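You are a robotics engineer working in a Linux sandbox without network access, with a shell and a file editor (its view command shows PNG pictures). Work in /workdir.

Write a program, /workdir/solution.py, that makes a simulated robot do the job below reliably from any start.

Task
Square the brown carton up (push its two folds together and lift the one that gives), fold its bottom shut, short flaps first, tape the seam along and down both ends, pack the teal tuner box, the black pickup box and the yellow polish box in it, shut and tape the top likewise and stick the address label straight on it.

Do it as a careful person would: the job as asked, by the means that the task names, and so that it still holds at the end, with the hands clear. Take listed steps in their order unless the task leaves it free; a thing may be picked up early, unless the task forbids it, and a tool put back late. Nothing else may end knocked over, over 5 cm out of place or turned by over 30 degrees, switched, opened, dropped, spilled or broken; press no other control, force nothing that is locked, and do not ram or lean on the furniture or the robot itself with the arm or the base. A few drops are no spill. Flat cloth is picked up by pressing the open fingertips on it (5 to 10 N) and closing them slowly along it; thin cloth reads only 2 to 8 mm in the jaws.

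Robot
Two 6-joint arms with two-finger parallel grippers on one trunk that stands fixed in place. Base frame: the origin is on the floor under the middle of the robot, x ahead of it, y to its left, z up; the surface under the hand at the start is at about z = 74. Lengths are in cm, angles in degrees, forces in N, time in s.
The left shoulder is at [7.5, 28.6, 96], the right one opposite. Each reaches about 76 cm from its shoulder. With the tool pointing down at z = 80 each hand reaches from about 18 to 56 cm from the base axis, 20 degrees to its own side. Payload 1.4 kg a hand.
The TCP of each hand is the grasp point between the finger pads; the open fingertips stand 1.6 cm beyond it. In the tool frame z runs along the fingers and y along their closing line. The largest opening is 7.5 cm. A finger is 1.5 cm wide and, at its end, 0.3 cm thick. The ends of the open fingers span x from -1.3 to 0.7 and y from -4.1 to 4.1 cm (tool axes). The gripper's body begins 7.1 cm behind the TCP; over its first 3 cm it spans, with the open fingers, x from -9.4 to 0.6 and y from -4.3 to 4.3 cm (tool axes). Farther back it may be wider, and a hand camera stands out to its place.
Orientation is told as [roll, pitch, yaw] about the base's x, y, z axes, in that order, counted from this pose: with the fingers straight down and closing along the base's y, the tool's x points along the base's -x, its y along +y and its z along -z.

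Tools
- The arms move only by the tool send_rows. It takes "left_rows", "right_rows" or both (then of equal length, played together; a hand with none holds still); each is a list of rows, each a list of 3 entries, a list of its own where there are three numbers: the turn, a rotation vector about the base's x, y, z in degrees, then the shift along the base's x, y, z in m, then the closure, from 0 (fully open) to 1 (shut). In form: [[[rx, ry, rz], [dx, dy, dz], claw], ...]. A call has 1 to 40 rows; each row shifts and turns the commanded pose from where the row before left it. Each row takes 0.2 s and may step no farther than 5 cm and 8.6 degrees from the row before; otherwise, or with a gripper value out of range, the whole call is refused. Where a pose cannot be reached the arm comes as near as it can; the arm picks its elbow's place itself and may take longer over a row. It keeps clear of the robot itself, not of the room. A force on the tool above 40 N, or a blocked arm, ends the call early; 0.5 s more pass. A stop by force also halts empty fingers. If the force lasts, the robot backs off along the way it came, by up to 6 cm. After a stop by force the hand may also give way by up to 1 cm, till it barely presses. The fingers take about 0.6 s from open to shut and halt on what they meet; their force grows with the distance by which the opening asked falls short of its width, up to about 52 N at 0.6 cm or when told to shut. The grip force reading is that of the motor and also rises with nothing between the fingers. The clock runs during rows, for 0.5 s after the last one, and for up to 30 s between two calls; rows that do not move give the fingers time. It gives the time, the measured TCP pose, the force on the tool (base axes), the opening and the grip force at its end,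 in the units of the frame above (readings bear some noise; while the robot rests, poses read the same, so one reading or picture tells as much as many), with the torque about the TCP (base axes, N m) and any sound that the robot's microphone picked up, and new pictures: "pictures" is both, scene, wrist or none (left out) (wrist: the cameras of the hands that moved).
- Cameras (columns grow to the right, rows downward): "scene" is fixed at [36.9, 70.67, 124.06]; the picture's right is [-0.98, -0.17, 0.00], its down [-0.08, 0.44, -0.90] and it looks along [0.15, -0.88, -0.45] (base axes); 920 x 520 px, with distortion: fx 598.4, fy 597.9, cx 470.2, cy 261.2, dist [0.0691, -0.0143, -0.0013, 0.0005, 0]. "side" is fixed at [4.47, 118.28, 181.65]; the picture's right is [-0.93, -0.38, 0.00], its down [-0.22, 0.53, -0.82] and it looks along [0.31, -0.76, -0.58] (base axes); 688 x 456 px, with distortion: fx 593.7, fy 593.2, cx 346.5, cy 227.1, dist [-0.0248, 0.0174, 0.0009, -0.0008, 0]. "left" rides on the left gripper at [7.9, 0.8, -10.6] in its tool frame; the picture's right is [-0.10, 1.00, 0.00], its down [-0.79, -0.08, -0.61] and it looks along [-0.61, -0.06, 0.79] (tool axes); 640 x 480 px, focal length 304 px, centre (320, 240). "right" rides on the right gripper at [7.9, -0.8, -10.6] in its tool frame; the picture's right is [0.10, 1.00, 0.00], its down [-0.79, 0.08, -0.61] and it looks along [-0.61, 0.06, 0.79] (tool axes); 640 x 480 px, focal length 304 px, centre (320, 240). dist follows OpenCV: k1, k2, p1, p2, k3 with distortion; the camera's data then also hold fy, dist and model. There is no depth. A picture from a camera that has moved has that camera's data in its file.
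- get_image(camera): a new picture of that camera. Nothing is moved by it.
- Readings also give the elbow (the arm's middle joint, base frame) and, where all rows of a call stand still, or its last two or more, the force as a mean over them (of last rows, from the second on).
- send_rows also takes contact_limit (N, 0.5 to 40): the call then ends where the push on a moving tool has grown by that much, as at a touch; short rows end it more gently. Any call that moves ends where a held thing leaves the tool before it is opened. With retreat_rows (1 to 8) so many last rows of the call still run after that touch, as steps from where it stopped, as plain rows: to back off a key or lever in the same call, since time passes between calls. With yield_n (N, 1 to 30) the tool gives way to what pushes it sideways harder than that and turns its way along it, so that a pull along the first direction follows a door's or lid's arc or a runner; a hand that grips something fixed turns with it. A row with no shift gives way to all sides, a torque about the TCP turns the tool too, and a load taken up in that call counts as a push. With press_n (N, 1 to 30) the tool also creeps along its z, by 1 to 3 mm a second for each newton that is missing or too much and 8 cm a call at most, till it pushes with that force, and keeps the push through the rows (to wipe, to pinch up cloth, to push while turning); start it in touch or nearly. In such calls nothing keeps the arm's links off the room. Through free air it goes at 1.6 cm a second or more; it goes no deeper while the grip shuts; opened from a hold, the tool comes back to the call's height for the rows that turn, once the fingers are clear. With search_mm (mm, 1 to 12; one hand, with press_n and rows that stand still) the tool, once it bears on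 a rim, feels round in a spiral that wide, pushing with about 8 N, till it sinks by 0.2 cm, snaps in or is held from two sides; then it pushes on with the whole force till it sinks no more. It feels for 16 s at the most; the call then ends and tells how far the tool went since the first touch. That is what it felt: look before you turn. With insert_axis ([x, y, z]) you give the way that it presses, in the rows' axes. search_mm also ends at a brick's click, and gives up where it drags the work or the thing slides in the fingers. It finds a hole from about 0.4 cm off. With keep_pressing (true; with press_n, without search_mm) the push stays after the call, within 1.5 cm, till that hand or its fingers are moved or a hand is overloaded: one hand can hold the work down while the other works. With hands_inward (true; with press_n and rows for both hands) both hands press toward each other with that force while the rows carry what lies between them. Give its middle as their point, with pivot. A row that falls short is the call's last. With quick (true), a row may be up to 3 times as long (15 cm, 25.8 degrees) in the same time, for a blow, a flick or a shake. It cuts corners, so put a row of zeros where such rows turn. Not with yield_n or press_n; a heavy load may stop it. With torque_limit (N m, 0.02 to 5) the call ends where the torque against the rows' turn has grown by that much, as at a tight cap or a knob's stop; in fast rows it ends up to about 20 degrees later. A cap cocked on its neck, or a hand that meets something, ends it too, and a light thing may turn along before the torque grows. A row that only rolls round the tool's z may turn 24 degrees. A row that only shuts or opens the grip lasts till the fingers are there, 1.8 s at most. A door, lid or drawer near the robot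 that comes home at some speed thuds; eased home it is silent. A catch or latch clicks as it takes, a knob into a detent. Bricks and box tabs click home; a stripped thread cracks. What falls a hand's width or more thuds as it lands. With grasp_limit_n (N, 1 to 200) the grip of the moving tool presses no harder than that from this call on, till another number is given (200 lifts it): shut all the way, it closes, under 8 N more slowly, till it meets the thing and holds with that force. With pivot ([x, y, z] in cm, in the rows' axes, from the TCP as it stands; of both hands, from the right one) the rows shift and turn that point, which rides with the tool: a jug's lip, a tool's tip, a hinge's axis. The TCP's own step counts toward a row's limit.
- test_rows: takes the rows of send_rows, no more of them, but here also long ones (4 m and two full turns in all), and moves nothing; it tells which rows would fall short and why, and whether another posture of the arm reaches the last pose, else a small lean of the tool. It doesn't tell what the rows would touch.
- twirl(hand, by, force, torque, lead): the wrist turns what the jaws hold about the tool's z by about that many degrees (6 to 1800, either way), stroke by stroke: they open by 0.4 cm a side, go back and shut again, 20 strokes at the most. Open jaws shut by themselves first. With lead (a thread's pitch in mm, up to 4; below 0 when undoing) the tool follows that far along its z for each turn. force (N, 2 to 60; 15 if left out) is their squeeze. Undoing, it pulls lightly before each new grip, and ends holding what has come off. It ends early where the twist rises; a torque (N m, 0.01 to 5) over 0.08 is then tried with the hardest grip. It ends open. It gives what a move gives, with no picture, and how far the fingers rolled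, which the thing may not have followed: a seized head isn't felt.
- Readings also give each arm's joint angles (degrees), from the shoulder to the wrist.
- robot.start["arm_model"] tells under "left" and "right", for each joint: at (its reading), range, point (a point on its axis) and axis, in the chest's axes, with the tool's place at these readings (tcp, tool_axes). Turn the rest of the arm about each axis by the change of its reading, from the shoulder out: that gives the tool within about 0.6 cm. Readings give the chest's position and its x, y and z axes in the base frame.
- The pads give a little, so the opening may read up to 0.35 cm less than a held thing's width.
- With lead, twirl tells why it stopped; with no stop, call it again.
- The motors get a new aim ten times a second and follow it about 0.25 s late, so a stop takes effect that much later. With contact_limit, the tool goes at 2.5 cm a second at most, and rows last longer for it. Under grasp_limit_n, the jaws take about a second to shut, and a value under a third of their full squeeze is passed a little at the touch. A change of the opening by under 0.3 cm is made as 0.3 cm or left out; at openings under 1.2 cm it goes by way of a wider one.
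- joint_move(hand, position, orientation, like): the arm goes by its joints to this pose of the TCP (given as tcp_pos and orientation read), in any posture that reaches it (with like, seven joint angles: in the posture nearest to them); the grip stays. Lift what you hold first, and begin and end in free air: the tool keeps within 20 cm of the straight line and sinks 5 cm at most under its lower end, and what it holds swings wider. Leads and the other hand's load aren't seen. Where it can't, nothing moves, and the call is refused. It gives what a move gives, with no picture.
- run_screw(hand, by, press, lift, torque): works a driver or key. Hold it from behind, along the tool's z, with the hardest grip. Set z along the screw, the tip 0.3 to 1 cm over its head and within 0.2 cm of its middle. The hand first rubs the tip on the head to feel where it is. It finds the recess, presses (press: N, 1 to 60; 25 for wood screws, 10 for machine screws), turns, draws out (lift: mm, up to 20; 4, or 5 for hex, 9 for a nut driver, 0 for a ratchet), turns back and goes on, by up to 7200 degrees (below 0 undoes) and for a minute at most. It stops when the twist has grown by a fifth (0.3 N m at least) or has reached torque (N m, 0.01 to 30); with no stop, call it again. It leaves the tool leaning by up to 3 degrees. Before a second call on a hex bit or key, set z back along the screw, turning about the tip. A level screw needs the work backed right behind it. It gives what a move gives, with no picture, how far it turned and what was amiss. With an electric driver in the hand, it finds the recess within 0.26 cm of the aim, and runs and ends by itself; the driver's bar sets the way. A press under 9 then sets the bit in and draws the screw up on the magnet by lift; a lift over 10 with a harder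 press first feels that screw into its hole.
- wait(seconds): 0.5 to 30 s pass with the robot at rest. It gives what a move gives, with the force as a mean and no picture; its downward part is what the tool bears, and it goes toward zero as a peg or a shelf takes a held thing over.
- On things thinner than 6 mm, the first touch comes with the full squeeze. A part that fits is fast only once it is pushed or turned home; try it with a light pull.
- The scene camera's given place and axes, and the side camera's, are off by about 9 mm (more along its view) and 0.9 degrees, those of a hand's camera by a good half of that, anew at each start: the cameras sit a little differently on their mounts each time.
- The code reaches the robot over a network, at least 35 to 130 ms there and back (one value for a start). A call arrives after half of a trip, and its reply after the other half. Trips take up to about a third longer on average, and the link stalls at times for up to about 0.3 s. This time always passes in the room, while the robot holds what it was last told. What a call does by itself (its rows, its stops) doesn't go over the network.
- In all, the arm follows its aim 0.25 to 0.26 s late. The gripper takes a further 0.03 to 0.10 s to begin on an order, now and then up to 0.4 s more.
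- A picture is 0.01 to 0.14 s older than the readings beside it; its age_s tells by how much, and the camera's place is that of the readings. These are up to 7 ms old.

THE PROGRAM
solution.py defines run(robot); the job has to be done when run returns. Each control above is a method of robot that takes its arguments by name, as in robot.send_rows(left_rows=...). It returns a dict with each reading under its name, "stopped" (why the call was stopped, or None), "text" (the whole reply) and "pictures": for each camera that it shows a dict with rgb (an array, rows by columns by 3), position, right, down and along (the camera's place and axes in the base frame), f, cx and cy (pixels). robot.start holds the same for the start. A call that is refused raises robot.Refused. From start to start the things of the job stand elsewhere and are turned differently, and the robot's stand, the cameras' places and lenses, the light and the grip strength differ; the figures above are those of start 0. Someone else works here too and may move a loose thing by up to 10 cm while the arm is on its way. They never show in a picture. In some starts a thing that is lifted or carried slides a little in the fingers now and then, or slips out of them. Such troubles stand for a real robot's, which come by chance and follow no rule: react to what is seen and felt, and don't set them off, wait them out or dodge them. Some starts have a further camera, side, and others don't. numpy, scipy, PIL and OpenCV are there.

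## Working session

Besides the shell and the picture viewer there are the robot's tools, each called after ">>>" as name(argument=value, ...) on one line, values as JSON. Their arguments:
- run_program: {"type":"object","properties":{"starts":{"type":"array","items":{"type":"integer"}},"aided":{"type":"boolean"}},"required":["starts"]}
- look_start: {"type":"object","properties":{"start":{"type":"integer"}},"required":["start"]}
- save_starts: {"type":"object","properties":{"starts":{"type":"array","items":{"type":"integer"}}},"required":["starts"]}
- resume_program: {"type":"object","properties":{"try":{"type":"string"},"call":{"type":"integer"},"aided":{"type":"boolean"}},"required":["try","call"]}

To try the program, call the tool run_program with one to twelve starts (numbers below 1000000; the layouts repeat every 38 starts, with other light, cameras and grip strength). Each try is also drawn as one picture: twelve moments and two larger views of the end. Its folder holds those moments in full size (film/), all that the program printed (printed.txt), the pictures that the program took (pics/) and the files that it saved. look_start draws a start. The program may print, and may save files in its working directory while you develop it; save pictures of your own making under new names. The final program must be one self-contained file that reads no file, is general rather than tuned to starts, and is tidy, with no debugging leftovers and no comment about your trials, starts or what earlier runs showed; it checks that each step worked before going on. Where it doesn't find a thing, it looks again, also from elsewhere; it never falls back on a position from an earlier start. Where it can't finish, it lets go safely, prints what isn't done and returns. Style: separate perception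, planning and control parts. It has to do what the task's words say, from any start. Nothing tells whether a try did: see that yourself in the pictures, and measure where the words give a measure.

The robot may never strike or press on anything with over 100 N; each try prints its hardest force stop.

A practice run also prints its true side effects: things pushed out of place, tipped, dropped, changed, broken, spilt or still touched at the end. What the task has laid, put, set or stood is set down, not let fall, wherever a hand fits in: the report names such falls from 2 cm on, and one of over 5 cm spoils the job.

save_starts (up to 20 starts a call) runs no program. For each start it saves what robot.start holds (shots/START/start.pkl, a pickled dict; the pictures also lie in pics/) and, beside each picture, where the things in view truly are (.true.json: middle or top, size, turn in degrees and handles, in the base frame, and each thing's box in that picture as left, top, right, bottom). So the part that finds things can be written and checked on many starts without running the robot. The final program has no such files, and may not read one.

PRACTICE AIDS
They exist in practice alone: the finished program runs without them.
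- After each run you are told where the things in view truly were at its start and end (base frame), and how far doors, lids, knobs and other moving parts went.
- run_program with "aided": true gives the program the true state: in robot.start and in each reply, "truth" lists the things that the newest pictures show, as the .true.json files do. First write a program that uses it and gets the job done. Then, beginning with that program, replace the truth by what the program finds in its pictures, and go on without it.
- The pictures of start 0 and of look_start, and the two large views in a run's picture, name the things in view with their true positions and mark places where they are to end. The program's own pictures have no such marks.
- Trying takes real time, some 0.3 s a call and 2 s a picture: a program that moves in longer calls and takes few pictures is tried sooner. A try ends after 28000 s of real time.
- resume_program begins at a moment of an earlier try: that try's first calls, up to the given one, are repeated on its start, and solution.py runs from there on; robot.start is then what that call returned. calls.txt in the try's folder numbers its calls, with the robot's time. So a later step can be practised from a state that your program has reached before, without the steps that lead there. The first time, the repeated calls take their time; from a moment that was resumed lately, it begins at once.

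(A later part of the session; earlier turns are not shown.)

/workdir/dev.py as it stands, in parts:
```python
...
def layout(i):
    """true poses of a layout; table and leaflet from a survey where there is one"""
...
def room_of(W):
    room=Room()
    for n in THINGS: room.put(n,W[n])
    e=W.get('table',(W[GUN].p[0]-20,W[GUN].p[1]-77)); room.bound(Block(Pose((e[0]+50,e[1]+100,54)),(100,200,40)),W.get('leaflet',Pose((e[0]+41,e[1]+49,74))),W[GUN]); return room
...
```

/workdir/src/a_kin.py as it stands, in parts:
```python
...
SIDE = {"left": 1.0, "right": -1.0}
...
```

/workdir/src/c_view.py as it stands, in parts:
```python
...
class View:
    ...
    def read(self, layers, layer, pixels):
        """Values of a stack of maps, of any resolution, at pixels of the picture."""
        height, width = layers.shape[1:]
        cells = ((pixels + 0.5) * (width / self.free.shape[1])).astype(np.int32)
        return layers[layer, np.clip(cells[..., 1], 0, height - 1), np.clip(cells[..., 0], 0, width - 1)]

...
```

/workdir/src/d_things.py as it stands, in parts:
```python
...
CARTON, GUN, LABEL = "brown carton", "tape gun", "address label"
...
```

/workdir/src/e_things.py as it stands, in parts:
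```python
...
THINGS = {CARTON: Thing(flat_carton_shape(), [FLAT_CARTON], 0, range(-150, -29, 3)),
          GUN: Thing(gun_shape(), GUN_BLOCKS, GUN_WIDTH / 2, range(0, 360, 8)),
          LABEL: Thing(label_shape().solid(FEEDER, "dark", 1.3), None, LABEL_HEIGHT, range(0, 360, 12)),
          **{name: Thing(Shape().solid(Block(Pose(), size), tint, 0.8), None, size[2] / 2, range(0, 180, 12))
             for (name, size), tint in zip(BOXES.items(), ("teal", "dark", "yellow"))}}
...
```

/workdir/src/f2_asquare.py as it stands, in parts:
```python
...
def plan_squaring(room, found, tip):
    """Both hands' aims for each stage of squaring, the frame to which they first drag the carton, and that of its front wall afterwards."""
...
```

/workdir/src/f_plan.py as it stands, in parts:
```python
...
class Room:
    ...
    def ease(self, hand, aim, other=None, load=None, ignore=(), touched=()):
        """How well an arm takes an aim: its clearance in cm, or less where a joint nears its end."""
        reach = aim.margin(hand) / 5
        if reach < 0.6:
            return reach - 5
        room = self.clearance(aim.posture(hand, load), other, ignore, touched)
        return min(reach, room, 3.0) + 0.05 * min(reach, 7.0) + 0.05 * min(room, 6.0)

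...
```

```bash
cd /workdir && ls runs | tail -30 && grep -v "^#" runs/078_start34/log.txt | grep -v "agree \[" | cut -c1-220 | sed -n 1,110p; cat exp/e41.py; cat exp/all.py
```

```text
075_start29
075_start3
075_start6
076_start6
077_start1
077_start14
077_start2
077_start21
077_start29
077_start34
077_start6
077_start8
078_start1
078_start14
078_start2
078_start21
078_start29
078_start34
078_start6
078_start8
079_start14
080_start14
081_start14
082_start14
083_start14
084_start14
085_start14
086_start14
087_start14
088_start14
== look_round from call 0 cpu 1
   note brown carton [27.   7.8] -87 err [ 0.1 -0.1] -0.3
   note tape gun [36.7 33.5] -1 err [ 0. -0.] -0.6
   note address label [ 53.8 -33. ] 3 err [ 0. -0.] 0.2
   note teal tuner box [ 42.8 -26.7] 111 err [ 0.1 -0.1] 0.9
   note black pickup box [ 25.5 -27.2] 55 err [ 0.1 -0.1] -0.4
   note yellow polish box [ 41.  -37.8] 21 err [ 0.1 -0.1] -0.1
   offset [ 0.1 -0.1  0. ] table [ 14.6 -44.6] [array([-0.5,  0.2, -0.1,  0.9, -2.7,  2.7]), array([-0.5,  0.4, -0.4,  0. , -1.8, -0.9])]
   bench [38.5  5. ] 43 cpu 1.65
== square_up from call 52 cpu 17
   note brown carton [27.1  7.8] -87 err [ 0. -0.] -0.5
   note brown carton [27.   7.8] -87 err [ 0. -0.] -0.3
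   note brown carton [36.6  7.8] -87 err [ 8.4 -0.7] 0.7
   note brown carton [28.2  8.7] -88 err [0.1 0.1] -0.3
   note brown carton [28.   8.6] -88 err [-0.1  0.1] 0.4
   note brown carton [28.2  8.7] -88 err [0.1 0.1] -0.3
   note brown carton [36.2  8.7] -88 err [ 7.2 -0.8] -2.3
   note brown carton [29.1  9.5] -86 err [0.1 0. ] 0.1
   note brown carton [29.   9.5] -86 err [-0.1  0. ] 0.3
   note brown carton [29.1  9.5] -86 err [0.1 0. ] 0.1
   note brown carton [36.8  9.5] -86 err [ 6.4 -0.7] -0.9
   note brown carton [30.4 10.2] -85 err [-0.1  0. ] 0.4
   note brown carton [30.3 10.2] -84 err [-0.1  0. ] 0.6
   note brown carton [30.4 10.2] -85 err [-0.1  0. ] 0.4
   note brown carton [37.2 10.2] -85 err [ 6.9 -0.7] -1.6
   note brown carton [30.3 10.9] -83 err [-0.  0.] -0.0
   note brown carton [30.2 10.9] -83 err [-0.1  0.1] 0.1
   note brown carton [30.3 10.9] -83 err [-0.  0.] -0.0
   note brown carton [37.4 10.9] -83 err [ 7.2 -0.7] -1.0
   note brown carton [30.1 11.6] -81 err [0. 0.] 0.6
   note brown carton [30.  11.7] -81 err [-0.1  0.1] 0.6
   note brown carton [30.1 11.6] -81 err [0. 0.] 0.6
   note brown carton [37.7 11.6] -81 err [ 7.2 -0.7] 1.6
   note brown carton [30.6 12.3] -83 err [0.  0.1] -0.5
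!  MISHAP it does not stay in its place ['square_up:2553', 'square:2097', 'approach:2145']
   TRUE [31.5  4.3 74.6] 96.9 up 90 wall 2.0 B [0, 0, 0, 0] T [0, 0, 0, 0]
   note brown carton [30.3 12.2] -83 err [-0.2 -0. ] 0.0
   note brown carton [30.6 12.3] -83 err [0.  0.1] -0.5
   note brown carton [35.3 12.3] -83 err [ 4.  -0.6] 2.5
   note brown carton [31.2 13. ] -85 err [0.  0.1] 0.5
   note brown carton [31.1 13. ] -85 err [-0.1  0.1] 0.7
   note brown carton [31.2 13. ] -85 err [0.  0.1] 0.5
   note brown carton [37.1 13. ] -85 err [ 4.7 -0.8] 3.5
   note brown carton [32.5 13.9] -90 err [0.  0.1] -0.6
   note brown carton [32.4 13.8] -89 err [0. 0.] -0.5
   note brown carton [32.5 13.9] -90 err [0.  0.1] -0.6
   note brown carton [35.8 13.9] -90 err [ 1.4 -0.1] 2.4
   note brown carton [34.3 13.9] -91 err [-0.1 -0.1] 0.6
   note brown carton [34.2 14.1] -92 err [-0.2  0. ] 0.2
   note brown carton [34.3 13.9] -91 err [-0.1 -0.1] 0.6
   spread 37.09
   TRUE [34.9  7.5 76.8] 91.7 up 90 wall 2.0 B [0, 0, 0, 0] T [0, 0, 0, 0]
   spread 37.09
   TRUE [34.9  7.5 76.8] 91.7 up 90 wall 2.0 B [0, 0, 0, 0] T [0, 0, 0, 0]
   note brown carton [34.5 15.3] -89 err [-0.1  0.1] 0.5
   note brown carton [34.3 15.2] -88 err [-0.3  0.1] 0.7
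   note brown carton [34.5 15.3] -89 err [-0.1  0.1] 0.5
   spread 27.28
   TRUE [34.7  8.1 74.6] 94.0 up 90 wall 2.0 B [0, 0, 0, 0] T [0, 0, 0, 0]
   spread 27.28
   TRUE [34.7  8.1 74.6] 94.0 up 90 wall 2.0 B [0, 0, 0, 0] T [0, 0, 0, 0]
   note brown carton [34.  15.9] -86 err [-0.1 -0.1] 0.0
   note brown carton [34.5 15.3] -89 err [ 0.4 -0.8] -2.5
   spread 32.19
   TRUE [34.7  8.1 74.6] 94.0 up 90 wall 2.0 B [0, 0, 0, 0] T [0, 0, 0, 0]
   spread 32.19
   TRUE [34.7  8.1 74.6] 94.0 up 90 wall 2.0 B [0, 0, 0, 0] T [0, 0, 0, 0]
   note brown carton [34.2 16.1] -86 err [0.  0.2] -0.5
   note brown carton [34.2 16.1] -86 err [-0.1  0.1] -0.0
   note brown carton [34.2 16.1] -86 err [0.  0.2] -0.5
   note brown carton [36.3 16.1] -86 err [ 0.8 -0.2] -1.5
   note brown carton [35.5 16.4] -85 err [-0.1  0. ] -0.1
   note brown carton [35.3 16.4] -85 err [-0.2  0.1] 0.1
   note brown carton [35.5 16.4] -85 err [-0.1  0. ] -0.1
   spread 32.94
   TRUE [35.7  8.9 74.6] 92.9 up 90 wall 2.0 B [0, 0, 0, 0] T [0, 0, 0, 0]
   spread 32.94
   TRUE [35.7  8.9 74.6] 92.9 up 90 wall 2.0 B [0, 0, 0, 0] T [0, 0, 0, 0]
!  MISHAP its fold does not give ['square_up:2553', 'square:2104']
   TRUE [35.7  8.9 74.6] 92.9 up 90 wall 2.0 B [0, 0, 0, 0] T [0, 0, 0, 0]
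   note brown carton [35.4 16.9] -87 err [0.1 0.1] -0.1
   note brown carton [35.5 16.4] -85 err [ 0.1 -0.5] 1.9
   spread 33.11
   TRUE [36.   8.9 74.6] 93.4 up 90 wall 2.0 B [0, 0, 0, 0] T [0, 0, 0, 0]
   spread 33.11
   TRUE [36.   8.9 74.6] 93.4 up 90 wall 2.0 B [0, 0, 0, 0] T [0, 0, 0, 0]
   note brown carton [35.5 16.8] -86 err [-0.1  0. ] -0.1
   note brown carton [35.5 16.4] -85 err [-0.1 -0.4] 0.9
   spread 33.11
   TRUE [36.4  8.7 74.6] 94.6 up 90 wall 2.0 B [0, 0, 0, 0] T [0, 0, 0, 0]
   spread 33.11
   TRUE [36.4  8.7 74.6] 94.6 up 90 wall 2.0 B [0, 0, 0, 0] T [0, 0, 0, 0]
   note brown carton [35.7 16.6] -85 err [ 0. -0.] -0.2
   note brown carton [35.5 16.4] -85 err [-0.3 -0.3] -0.1
   spread 37.26
   TRUE [36.9  9.7 76.9] 96.3 up 90 wall 2.0 B [0, 0, 0, 0] T [0, 0, 0, 0]
   spread 37.26
   TRUE [36.9  9.7 76.9] 96.3 up 90 wall 2.0 B [0, 0, 0, 0] T [0, 0, 0, 0]
   note brown carton [35.9 17.3] -84 err [-0.1 -0. ] 0.3
   note brown carton [35.9 17.3] -84 err [-0.2 -0. ] 0.3
   note brown carton [35.9 17.3] -84 err [-0.1 -0. ] 0.3
   spread 33.0
   TRUE [36.6  9.9 74.6] 95.1 up 90 wall 2.0 B [0, 0, 0, 0] T [0, 0, 0, 0]
   spread 33.0
   TRUE [36.6  9.9 74.6] 95.1 up 90 wall 2.0 B [0, 0, 0, 0] T [0, 0, 0, 0]
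!  MISHAP its fold does not give ['square_up:2553', 'square:2104']
   TRUE [36.6  9.9 74.6] 95.1 up 90 wall 2.0 B [0, 0, 0, 0] T [0, 0, 0, 0]
!! TROUBLE its fold does not give ['do:2528', 'square_up:2553', 'square:2104']
   TRUE [36.6  9.9 74.6] 95.1 up 90 wall 2.0 B [0, 0, 0, 0] T [0, 0, 0, 0]
ALL = "look_round square_up stand_up fold tape turn_over pack fold2 tape2 label tidy_up"
DETAIL = False
def hooks(spy, job):
    watch(Squaring, "spread", lambda s, r: (log("   spread", r), spy.state()))
    watch_fn("plan_clamp", lambda r, t, *a: log("   clamp", *[np.round(10 * unit(a[3].push) @ a[3].pose.R) for a in r[0].values()], "->", r[1].pose.p[:2], round(r[1].pose.yaw), "cpu", t))
    watch_fn("plan_shift", lambda r, t, room, c, goal: log("   shift", r[0], c.pose.p[:2], round(c.pose.yaw), "->", r[2].pose.p[:2], round(r[2].pose.yaw), "tool z", r[1]["about"][0].pose.R[:, 2], "cpu", t))
    watch_fn("plan_standing_up", lambda r, t, room, c, goal: log("   rear", r[0], c.pose.p[:2], round(c.pose.yaw + 180), "->", r[2].pose.p[:2], round(r[2].pose.yaw), "tool z", r[1]["about"][0].pose.R[:, 2], "cpu", t))
    watch_fn("plan_swing", lambda r, t, *a: log("   swing", r[1](ROLL)[:2], round(r[1].yaw), "cpu", t))
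    watch_fn("plan_work_place", lambda r, t, *a: log("   bench", r.p[:2], round(r.yaw), "cpu", t))
    for name in ("span", "far_flap", "near_flap", "hold_down"):
        watch(Folding, name, lambda s, r, *a, name=name: (log("   after", name, *[s.arms.miss(h) for h in SIDE]), spy.state()))
    watch(Taping, "stroke", lambda s, r, aims, **k: (log("   stroke miss", s.eyes.carton.pose.R.T @ s.arms.miss("left"), "R", s.eyes.carton.pose.R.T @ s.arms.miss("right"), "felt", s.eyes.carton.pose.R.T @ s.arms.felt("left")), spy.state() if DETAIL else 0))
    watch(Packing, "put_in", lambda s, r, name, aims: name in spy.truth and log("   in carton", name, s.eyes.carton.pose.inv()(spy.truth[name]["centre"] + spy.offset), spy.truth[name].get("tilt")))
    def label(s, r, *a):
        spy.get_image(camera="scene"); t = spy.truth.get("address label"); K = s.eyes.carton.pose
        if t: log("   label", K.inv()(t["centre"] + spy.offset), wrap(t["yaw"] + 90 - K.yaw, 180), t.get("tilt"))
    for name in ("peel", "lay", "press"): watch(Labelling, name, label)
def run(robot):
    spy, job = rig(robot); hooks(spy, job); play(spy, job, ALL)
```

```bash
cd /workdir && cat dev.py | head -120; cat src/x_dev.py
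```

```text
# offline helpers
import json, pickle, glob, os, sys
for _f in ('a_kin','b_body','c_calib','c_view','d_things','e_fit','e_things','f_plan','f2_asquare','f2_flaps','f2_gun','f2_clamp','f2_boxes','g_ctl','g_eyes'): exec(open(f'/workdir/src/{_f}.py').read())
np.set_printoptions(precision=2, suppress=True, linewidth=200)
def load(path):
    d=json.load(open(path[:-4]+'.json')); d['rgb']=cv2.imread(path)[:,:,::-1].copy(); return d
def campose(d):
    M=np.array([d['right'],d['down'],d['along']],float).T
    return Pose(d['position'],Rotation.from_matrix(M).as_matrix())
def proj(d,pts,P=None):
    P=P or campose(d); c=P.inv()(np.asarray(pts,float))
    return np.stack([d['f']*c[...,0]/c[...,2]+d['cx'],d['f']*c[...,1]/c[...,2]+d['cy']],-1)
def truth(i):
    th={}
    for f in glob.glob(f'/workdir/shots/{i}/pics/*.true.json'):
        for t in json.load(open(f))['things']: th[t['name']]=t
    return th
def draw(im,uv,col=(255,0,0),closed=True):
    cv2.polylines(im,[np.round(np.asarray(uv)*16).astype(np.int32)],closed,col,1,cv2.LINE_AA,4)
def save(im,name='/workdir/pics/m.png'): cv2.imwrite(name,im[:,:,::-1])
def grid(ims,cols,w=None):
    if w: ims=[cv2.resize(i,(w,int(i.shape[0]*w/i.shape[1])),interpolation=cv2.INTER_AREA) for i in ims]
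    h=max(i.shape[0] for i in ims); ww=max(i.shape[1] for i in ims); rows=(len(ims)+cols-1)//cols
    M=np.zeros((rows*h,cols*ww,3),np.uint8)
    for k,i in enumerate(ims): M[(k//cols)*h:(k//cols)*h+i.shape[0],(k%cols)*ww:(k%cols)*ww+i.shape[1]]=i
    return M
CAL35 = {"left": [1.13, 0.67, -0.4, -1.34, -0.39, 0.25, -0.31, -0.08, -0.2, 0.37, 0.11, 0.01, -0.06, -0.95], "right": [-0.48, 0.64, 0.02, 1.0, 1.12, -4.56, 0.05, 0.21, 0.12, 0.08, 0.16, -0.14, -0.4, -1.23]}
def replies(run):
    f=open(f'/workdir/runs/{run}/replies.pkl','rb'); out=[]
    while True:
        try: out.append(pickle.load(f))
        except EOFError: return out
def projd(d,pts):
    c=campose(d).inv()(np.asarray(pts,float))
    return cv2.projectPoints(c,np.zeros(3),np.zeros(3),np.array([[d['f'],0,d['cx']],[0,d.get('fy',d['f']),d['cy']],[0,0,1]]),np.array(d.get('dist',[0]*5),float))[0][:,0]
def why(room, hand, aim, other=None, load=None, touched=(), ignore=(), lim=2):
    if joint_margin(hand, aim.pose) < -50: return 'far'
    p = aim.posture(hand, load); pts, rad = p.outline[:, :3], p.outline[:, 3]
    g = {f'{n}'[:6]+str(k): (b.distances(pts) - rad) for n, bs in list(room.blocks.items()) + [('t',touched)] if n not in ignore for k, b in enumerate(bs)}
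    g = {n: (round(float(d.min()), 1), int(d.argmin())) for n, d in g.items() if d.min() < lim}
    if joint_margin(hand, aim.pose)<5*lim: g['q']=p.q.round().astype(int).tolist()
    if ball_gap(p.front, p.upper_arm) - 1.5<lim: g['own']=round(ball_gap(p.front, p.upper_arm) - 1.5, 1)
    if other and ball_gap(p.bulk, other.bulk)<lim: g['other']=round(ball_gap(p.bulk, other.bulk), 1)
    return g
def true_carton(T):
    c = T["brown carton"]; w = [t for n, t in T.items() if n.endswith("wall")]
    w = T.get("brown carton left wall") or w[0]
    ey = -unit(w["axis"]); ang = 180 - w["now"] if "back" in w["name"] else w["now"]
    ex = turn(Z, c["yaw"]) @ X; ex = unit(ex - ey * (ex @ ey)); ez = np.cross(ex, ey); a = math.radians(ang)
    return Pose(np.array(c["centre"]) + ez * (0.17 + 8 * math.sin(a)) + ex * 8 * math.cos(a), np.column_stack([ex, -ez, ey]))
def tool_of(r, h): return ArmModel(h, CAL35[h]).tool(np.delete(np.array(r[h + "_joint angles"], float), 2))
STARTS69=(1,3,8,12,14,21,23,28,29,33,34,37)
def survey(run):
    data,T=pickle.load(open(f'/workdir/runs/{run}/survey.pkl','rb')); fs=sorted(glob.glob(f'/workdir/runs/{run}/pics/*.png'))
    fs=[f for f in fs if not os.path.basename(f).startswith('000') and f.endswith(('left.png','right.png'))][:len(data)]
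    return [View(h,dict(rgb=cv2.imread(f)[:,:,::-1],f=ff,cx=c[0]+.5,cy=c[1]+.5),q,7.5,ArmModel(h),(),31) for (h,q,ff,c),f in zip(data,fs)],T

def calibrated(s,run='069'):
    V,T=survey(f'{run}_start{s}'); e,poses,pts=pickle.load(open(f'/workdir/runs/{run}_start{s}/cal.pkl','rb'))
    for v,(p,R) in zip(V,poses): v.pose=Pose(p,R); v.mask(ArmModel(v.hand,e[v.hand]))
    return V,T,{h:ArmModel(h,e[h]) for h in e},pts

def overlay(v,shape,pose,zoom=None,size=400,screens=()):
    r,sp=shape.shown(v,pose,screens); P=v.project(pose(shape.rims[r])); ok=v.sees(pose(shape.rims[r]))
    Q=P[ok] if ok.sum()>3 else P; c=np.clip((Q.min(0)+Q.max(0))/2,0,(640,480)); half=min(320,(Q.max(0)-Q.min(0)).max()/2+12); k=size/2/half
    im=np.where(v.free[...,None]>0,v.rgb,v.rgb//2+np.uint8([0,0,90]))
    im=cv2.warpAffine(im,np.array([[k,0,size/2-k*c[0]],[0,k,size/2-k*c[1]]]),(size,size),flags=cv2.INTER_CUBIC)
    for p in (P-c)*k+size/2: cv2.circle(im,tuple(np.rint(np.clip(p,-999,9999)*4).astype(int).tolist()),4,(0,255,0),-1,cv2.LINE_AA,2)
    return im

def ortho(V,P,xr,yr,res=0.1,stat=np.nanmedian):
    xs,ys=np.meshgrid(np.arange(*xr,res),np.arange(yr[1],yr[0],-res)); G=P(np.stack([xs,ys,xs*0],-1)); st=[]
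    for v in V:
        uv=v.project(G).astype(np.float32); ok=cv2.remap(v.free,uv[...,0],uv[...,1],0)>0; im=cv2.remap(v.rgb,uv[...,0],uv[...,1],1).astype(np.float32); im[~ok]=np.nan; st.append(im)
    import warnings; warnings.simplefilter('ignore')
    return np.nan_to_num(stat(st,0)).astype(np.uint8)
def gridl(im,xr,yr,res,step=2):
    for x in range(int(np.ceil(xr[0]/step))*step,int(xr[1]),step):
        u=int((x-xr[0])/res); im[:6,u]=255; cv2.putText(im,str(x),(u-6,18),0,.35,(255,255,255))
    for y in range(int(np.ceil(yr[0]/step))*step,int(yr[1]),step):
        u=int((yr[1]-y)/res)-1; im[u,:6]=255; cv2.putText(im,str(y),(8,u+3),0,.35,(255,255,255))
    return im
def layout(i):
    """true poses of a layout; table and leaflet from a survey where there is one"""
    T=truth(i)
    for run in sorted(glob.glob(f'/workdir/runs/*_start{i}/survey.pkl')): T={**pickle.load(open(run,'rb'))[1],**T}
    worlds=[pickle.load(open(p,'rb')) for p in sorted(glob.glob(f'/workdir/runs/*_start{i}/world.pkl'))[:1]]
    for F,t in worlds: T={**t,**T}
    f=lambda n,z,dy=0: Pose((*T[n]['centre'][:2],TABLE_Z+z),turn(Z,T[n]['yaw']+dy)) if n in T else None
    W={CARTON:f('brown carton',0),GUN:f('red tape gun',2.9),LABEL:f('address label',7.5,90),**{n:f(n,BOXES[n][2]/2) for n in BOXES}}
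    p=f'/workdir/runs/069_start{i}/found.pkl'
    for F in [pickle.load(open(p,'rb'))] if os.path.exists(p) else [w[0] for w in worlds]: W['leaflet']=Pose(*F['leaflet']); W['table']=F['table']
    return W

def room_of(W):
    room=Room()
    for n in THINGS: room.put(n,W[n])
    e=W.get('table',(W[GUN].p[0]-20,W[GUN].p[1]-77)); room.bound(Block(Pose((e[0]+50,e[1]+100,54)),(100,200,40)),W.get('leaflet',Pose((e[0]+41,e[1]+49,74))),W[GUN]); return room
FULL=[i for i in range(38) if all(layout(i)[n] is not None for n in THINGS)]
def state(run, step):
    G={}; exec(open('/workdir/src/x_dev.py').read().split('def _data')[0].replace('open("log.txt", "w")','None'), globals())
    return unplain(pickle.load(open(f'/workdir/runs/{run}/{step}.pkl','rb')))
def tools(run, step, n):
    M=state(run,step)['arms']['models']; r=[x for x in replies(run) if x[0]==n][0][1]
    return {h:M[h].tool(np.delete(np.array(r[h+'_joint angles'],float),2)) for h in SIDE}, r

def shots(run):
    f=open(f'/workdir/runs/{run}/shots.pkl','rb'); out=[]
    files=[p for p in sorted(glob.glob(f'/workdir/runs/{run}/pics/*.png')) if p.endswith(('left.png','right.png')) and not os.path.basename(p).startswith('000')]
    while True:
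        try: out.append(pickle.load(f))
        except EOFError: return list(zip(out[::-1], files[::-1]))[::-1]
def view_of(d, p):
    return View(d['hand'], dict(rgb=cv2.imread(p)[:,:,::-1], f=d['f'], cx=d['centre'][0]+.5, cy=d['centre'][1]+.5), d['readings'], d['gap'], ArmModel(d['hand'], d['errors']), d['balls'])


# ---- development helpers (not part of the final program)
import time, pickle, os, sys, traceback
np.set_printoptions(precision=1, suppress=True, linewidth=200)
_LOG = open("log.txt", "w")
def log(*a):
    print(*[round(float(x), 2) if isinstance(x, (float, np.floating)) else x for x in a], file=_LOG, flush=True)
_KINDS = {c.__name__: c for c in (Pose, Block, Drum, Aim, ArmModel, Carton)}
def plain(o):
    if type(o).__name__ in _KINDS: return {"__k": type(o).__name__, **{k: plain(v) for k, v in vars(o).items()}}
    if isinstance(o, dict): return {k: plain(v) for k, v in o.items()}
    if isinstance(o, (list, tuple)): return type(o)(plain(v) for v in o)
    return o
def unplain(o):
    if isinstance(o, dict) and "__k" in o:
        r = object.__new__(_KINDS[o["__k"]]); vars(r).update({k: unplain(v) for k, v in o.items() if k != "__k"}); return r
    if isinstance(o, dict): return {k: unplain(v) for k, v in o.items()}
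    if isinstance(o, (list, tuple)): return type(o)(unplain(v) for v in o)
    return o
def _data(o): return {k: plain(v) for k, v in vars(o).items() if k not in ("robot", "room", "arms", "eyes", "reply", "random", "views") and not isinstance(v, Skill) and not callable(v) or isinstance(v, Pose)}
def _parts(job): return dict(job=job, arms=job.arms, room=job.room, eyes=job.eyes, **{k: v for k, v in vars(job).items() if isinstance(v, Skill)})
class Spy:
    def __init__(s, robot):
        s.robot, s.start, s.Refused, s.n, s.truth, s.arms, s.wall, s.offset = robot, robot.start, robot.Refused, 0, {}, None, None, np.zeros(3)
        s.take(robot.start); s.dump = open("replies.pkl", "wb"); s.shots = open("shots.pkl", "wb"); s.pics = 0
    def take(s, r):
        for t in r.get("truth", []) or []:
            s.truth[t["name"]] = dict(t, n=s.n)
            if t["name"].endswith("wall"): s.axis = np.array(t["axis"]); s.wall = round(180 - t["now"], 1) if "back" in t["name"] else t["now"]
    def get_image(s, **k):
        r = s.robot.get_image(**k); s.n += 1; s.take(r); return r
    def wait(s, **k):
        s.n += 1; return s.robot.wait(**k)
    def send_rows(s, **k):
        r = s.robot.send_rows(**k); s.n += 1; s.take(r)
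        pickle.dump((s.n, {a: b for a, b in r.items() if a != "pictures"}, dict(s.truth)), s.dump); s.dump.flush()
        line = f"#{s.n} t{r['t']:.0f}"
        for h in SIDE:
            if h + "_rows" in k:
                P = s.arms.models[h].tool(np.delete(np.array(r[h + "_joint angles"], float), 2))
                line += f" {h[0]} {P(FINGERTIP)} F{np.linalg.norm(r[h + '_force']):.0f} g{r[h + '_finger_gap']}"
        extra = [l[:160] for l in r["text"].split("\n") if l and not l.startswith(("t:", "left_", "right_", "chest", "left joints", "right joints", "truth", "stops so far"))]
        log(line, "w", s.wall, r["stopped"] or "", *extra)
        return r
    def carton(s):
        c = s.truth["brown carton"]; ey = -unit(s.axis); ex = turn(Z, c["yaw"]) @ X; ex = unit(ex - ey * (ex @ ey)); ez = np.cross(ex, ey)
        w = math.radians(s.wall)
        return Pose(np.array(c["centre"]) + s.offset + ez * (0.17 + 8 * math.sin(w)) + ex * 8 * math.cos(w), np.column_stack([ex, -ez, ey]))
    def state(s, cam="scene"):
        if cam: s.get_image(camera=cam)
        T = s.truth
        if "brown carton" not in T or s.wall is None: return
        K = s.carton(); now = lambda end: [round(T.get(f"brown carton {w} {end} flap", {}).get("now", -99)) for w in ("left", "right", "front", "back")]
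        log("   TRUE", K.p, round(K.yaw % 180, 1), "up", round(math.degrees(math.acos(np.clip(K.R[2, 2], -1, 1)))), "wall", s.wall, "B", now("bottom"), "T", now("top"))
def watch(cls, name, after=None, before=None):
    f = getattr(cls, name)
    def g(self, *a, **k):
        if before: before(self, *a, **k)
        r = f(self, *a, **k)
        if after: after(self, r, *a, **k)
        return r
    setattr(cls, name, g)
def watch_fn(name, after):
    f = globals()[name]
    def g(*a, **k):
        t = time.process_time(); r = f(*a, **k); after(r, time.process_time() - t, *a, **k); return r
    globals()[name] = g
TRUE_NAMES = {CARTON: ("brown carton", 0, 360), GUN: ("red tape gun", 0, 360), LABEL: ("address label", 90, 360), **{n: (n, 0, 180) for n in BOXES}}
def rig(robot, resume=None):
    spy = Spy(robot); job = Job(spy); spy.arms = job.arms
    if resume:
        state = pickle.load(open("/workdir/runs/" + resume + ".pkl", "rb")); spy.n, spy.offset = state["n"], state["offset"]; spy.truth = {**state["truth"], **spy.truth}
        for k, o in _parts(job).items(): vars(o).update(unplain(state.get(k, {})))
    def shot(arms, v, *a, **k):
        pickle.dump(dict(n=spy.n, hand=v.hand, readings=v.readings, gap=v.gap, balls=v.balls, f=v.f, centre=v.centre, errors=arms.models[v.hand].errors,
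                         jpg=cv2.imencode(".png", v.rgb)[1] if spy.n < 0 else None, truth=dict(spy.truth), offset=spy.offset), spy.shots); spy.shots.flush()
    watch(Arms, "look", shot)
    def noted(eyes, r, name, pose):
        tn, dy, per = TRUE_NAMES[name]; t = spy.truth.get(tn)
        if t: log("   note", name, pose.p[:2], round(pose.yaw), "err", (pose.p - t["centre"] - spy.offset)[:2], round(wrap(pose.yaw - t["yaw"] - dy, per), 1))
    watch(Eyes, "note", noted)
    watch(Eyes, "grasp_on", lambda eyes, r, name, hand, grasp: log("   in hand: roller off", (grasp @ r.inv())(ROLLER) - ROLLER, "turn", (grasp @ r.inv()).yaw))
    watch(Eyes, "label", lambda eyes, r: log("   label seen", r and (eyes.carton.pose.inv()(r.p), round(wrap(r.yaw - eyes.carton.pose.yaw, 180), 1))))
    def surveyed(eyes, r):
        d = [eyes.places[n].p - spy.truth[t[0]]["centre"] for n, t in TRUE_NAMES.items() if t[0] in spy.truth]
        if d: spy.offset = np.median(d, axis=0) * (1, 1, 0)
        log("   offset", spy.offset, "table", eyes.table.corners()[0, :2], [np.round(m.errors[:6], 1) for m in eyes.arms.models.values()])
    watch(Eyes, "survey", surveyed)
    watch_fn("find_leaflet", lambda r, t, views, table: pickle.dump((dict(leaflet=(r.p, r.R), table=table.corners()[0, :2]), spy.truth), open("world.pkl", "wb")))
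    def fitted(r, t, forms, guess, views, *a):
        K = r[1].pose; log("   SEEN", K.p, round(K.yaw % 180, 1), "shear", r[1].shear, r[2].astype(int).ravel(), "agree", r[3], "views", len(views), "cpu", t); spy.state(None)
    watch_fn("fit_carton", fitted)
    def mishap(job):
        e = sys.exc_info()[1]; log("!  MISHAP", e, [f"{f.name}:{f.lineno}" for f in traceback.extract_tb(e.__traceback__)[1:]]); spy.state()
    watch(Job, "let_go", before=mishap)
    watch(Eyes, "tape", lambda eyes, r: (log("   TAPE", np.max(CONTRASTS, axis=0).round(2).tolist(), "views", len(CONTRASTS)), CONTRASTS.clear()))
    CONTRASTS = []; watch_fn("tape_contrasts", lambda r, t, *a: CONTRASTS.append(r))
    watch(Fit, "agreement", lambda fit, r, pose: spy.n > 70 and len(fit.shape.spots) and log("   agree", np.round(np.array(r) * 100)))
    return spy, job
TRIES = 3
def play(spy, job, steps):
    for step in steps.split():
        pickle.dump(dict({k: _data(o) for k, o in _parts(job).items()}, n=spy.n, offset=spy.offset, truth=spy.truth), open(f"{step}.pkl", "wb"))
        log("==", step, "from call", spy.n, "cpu", round(time.process_time()))
        try: job.do(getattr(job, step.rstrip("2")), TRIES)
        except Trouble as e:
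            log("!! TROUBLE", e, [f"{f.name}:{f.lineno}" for f in traceback.extract_tb(e.__traceback__)[1:]]); print("trouble in", step, e); spy.state(); return False
        except Exception:
            log(traceback.format_exc()); raise
    pickle.dump(dict({k: _data(o) for k, o in _parts(job).items()}, n=spy.n, offset=spy.offset, truth=spy.truth), open("end.pkl", "wb"))
    log("== end from call", spy.n, "cpu", round(time.process_time())); print("all done"); return True
```

```bash
cd /workdir && cat ed.py && cat > /tmp/q.py <<'EOF'
exec(open('/workdir/dev.py').read())
import time
for i in range(38):
    W=layout(i)
    if any(W[n] is None for n in THINGS): print(i,'incomplete',[n for n in THINGS if W[n] is None]); continue
    room=room_of(W); t=time.time()
    try:
        st,flat,after=plan_squaring(room,W[CARTON],0.9)
        e=[min(room.ease(h,a,None,None,(CARTON,'table')) for a in sum(st[h].values(),[])) for h in SIDE]
        print(i,W[CARTON].p[:2],round(W[CARTON].yaw),'drag',(flat.p-W[CARTON].p)[:2],'after',after.p[:2],'ease',np.round(e,1),'gun',W[GUN].p[:2],round(time.time()-t,1))
    except Trouble as e: print(i,e)
EOF
OMP_NUM_THREADS=1 python3 /tmp/q.py
```

```text
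def sub(path, old, new, n=1):
    path = '/workdir/src/' + path + '.py' if '/' not in path and '.' not in path else path
    s = open(path).read(); assert s.count(old) >= 1, (path, old[:80]); open(path, 'w').write(s.replace(old, new) if n == 0 else s.replace(old, new, n))
def between(path, a, b, new):
    path = '/workdir/src/' + path + '.py'
    s = open(path).read(); i = s.index(a); j = s.index(b, i) if b else len(s); open(path, 'w').write(s[:i] + new + s[j:])
def app(path, new): open('/workdir/src/' + path + '.py', 'a').write(new)
0 incomplete ['tape gun']
1 [39.7 -1.7] -67 drag [2.13 0.  ] after [44.37 -7.68] ease [2.3 2.1] gun [42.  22.4] 0.2
2 [44.7 11.1] -72 drag [0. 0.] after [47.94  1.11] ease [1.3 1.2] gun [52.5 33.5] 0.2
3 [54.1  8.7] -106 drag [0. 0.] after [50.65 -3.32] ease [1.5 1. ] gun [53.5 34.4] 1.9
4 incomplete ['tape gun']
5 incomplete ['tape gun']
6 [45.8  9.6] -83 drag [0. 0.] after [46.84  1.16] ease [1.3 2.6] gun [49.6 30.9] 0.3
7 [46.5  0.5] -90 drag [0. 0.] after [46.5 -6. ] ease [1.3 1.2] gun [48.9 22.2] 0.2
8 [49.7 -3.9] -108 drag [0. 0.] after [ 47.07 -11.98] ease [0.8 0.4] gun [44.4 21.1] 3.1
9 incomplete ['brown carton']
10 incomplete ['tape gun']
11 [39.1  7.6] -68 drag [2.53 0.  ] after [44.06  1.57] ease [2.  3.5] gun [47.6 31.3] 0.2
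12 [45.4 -0.2] -87 drag [0. 0.] after [45.74 -6.69] ease [1.3 3.6] gun [52.3 21.6] 0.2
13 incomplete ['tape gun']
14 [47.8 10.9] -115 drag [0. 0.] after [41.67 -2.24] ease [0.2 1.4] gun [47.4 33.3] 3.1
15 [46.5 10.5] -90 drag [0. 0.] after [46.5  2. ] ease [1.3 1.6] gun [48.8 32.2] 0.3
16 [46.   3.7] -88 drag [0. 0.] after [46.23 -2.8 ] ease [1.2 2.3] gun [43.9 27.1] 0.2
17 incomplete ['tape gun']
18 incomplete ['tape gun']
19 incomplete ['tape gun']
20 incomplete ['tape gun']
21 [28.2  2.7] -83 drag [5.44 0.  ] after [34.43 -3.75] ease [0.5 1.6] gun [35.6 24.2] 7.5
22 incomplete ['tape gun']
23 [48.6 13.4] -108 drag [0. 0.] after [44.12 -0.39] ease [0.4 1.4] gun [51.2 34.9] 3.2
24 incomplete ['tape gun']
25 incomplete ['tape gun']
26 incomplete ['tape gun']
27 incomplete ['tape gun']
28 [37.8  4.4] -93 drag [-0.08 -1.5 ] after [37.38 -3.59] ease [1.1 1.7] gun [35.9 26.1] 0.5
29 [46.2  4.1] -54 drag [0. 0.] after [50.02 -1.16] ease [3.5 3.1] gun [52.6 29. ] 0.2
30 [41.6  7.2] -70 drag [0. 0.] after [43.82  1.09] ease [3.5 1.9] gun [47.4 32.9] 0.2
31 [48.3  5.5] -74 drag [0. 0.] after [50.09 -0.75] ease [1.8 1.8] gun [51.6 29. ] 0.3
32 incomplete ['tape gun']
33 [37.3 15.4] -91 drag [0. 0.] after [37.05  0.9 ] ease [1. 1.] gun [49.  34.7] 0.3
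34 [26.9  7.9] -87 drag [9.74 0.  ] after [36.98  1.41] ease [1.7 0.5] gun [36.7 33.5] 0.3
35 [46.5  5.5] -90 drag [0. 0.] after [46.5 -1. ] ease [1.3 1.8] gun [48.9 27.2] 0.3
36 incomplete ['brown carton']
37 [54.2  9.7] -106 drag [0. 0.] after [50.2  -4.24] ease [-0.2  0.9] gun [51.1 32. ] 2.9
```

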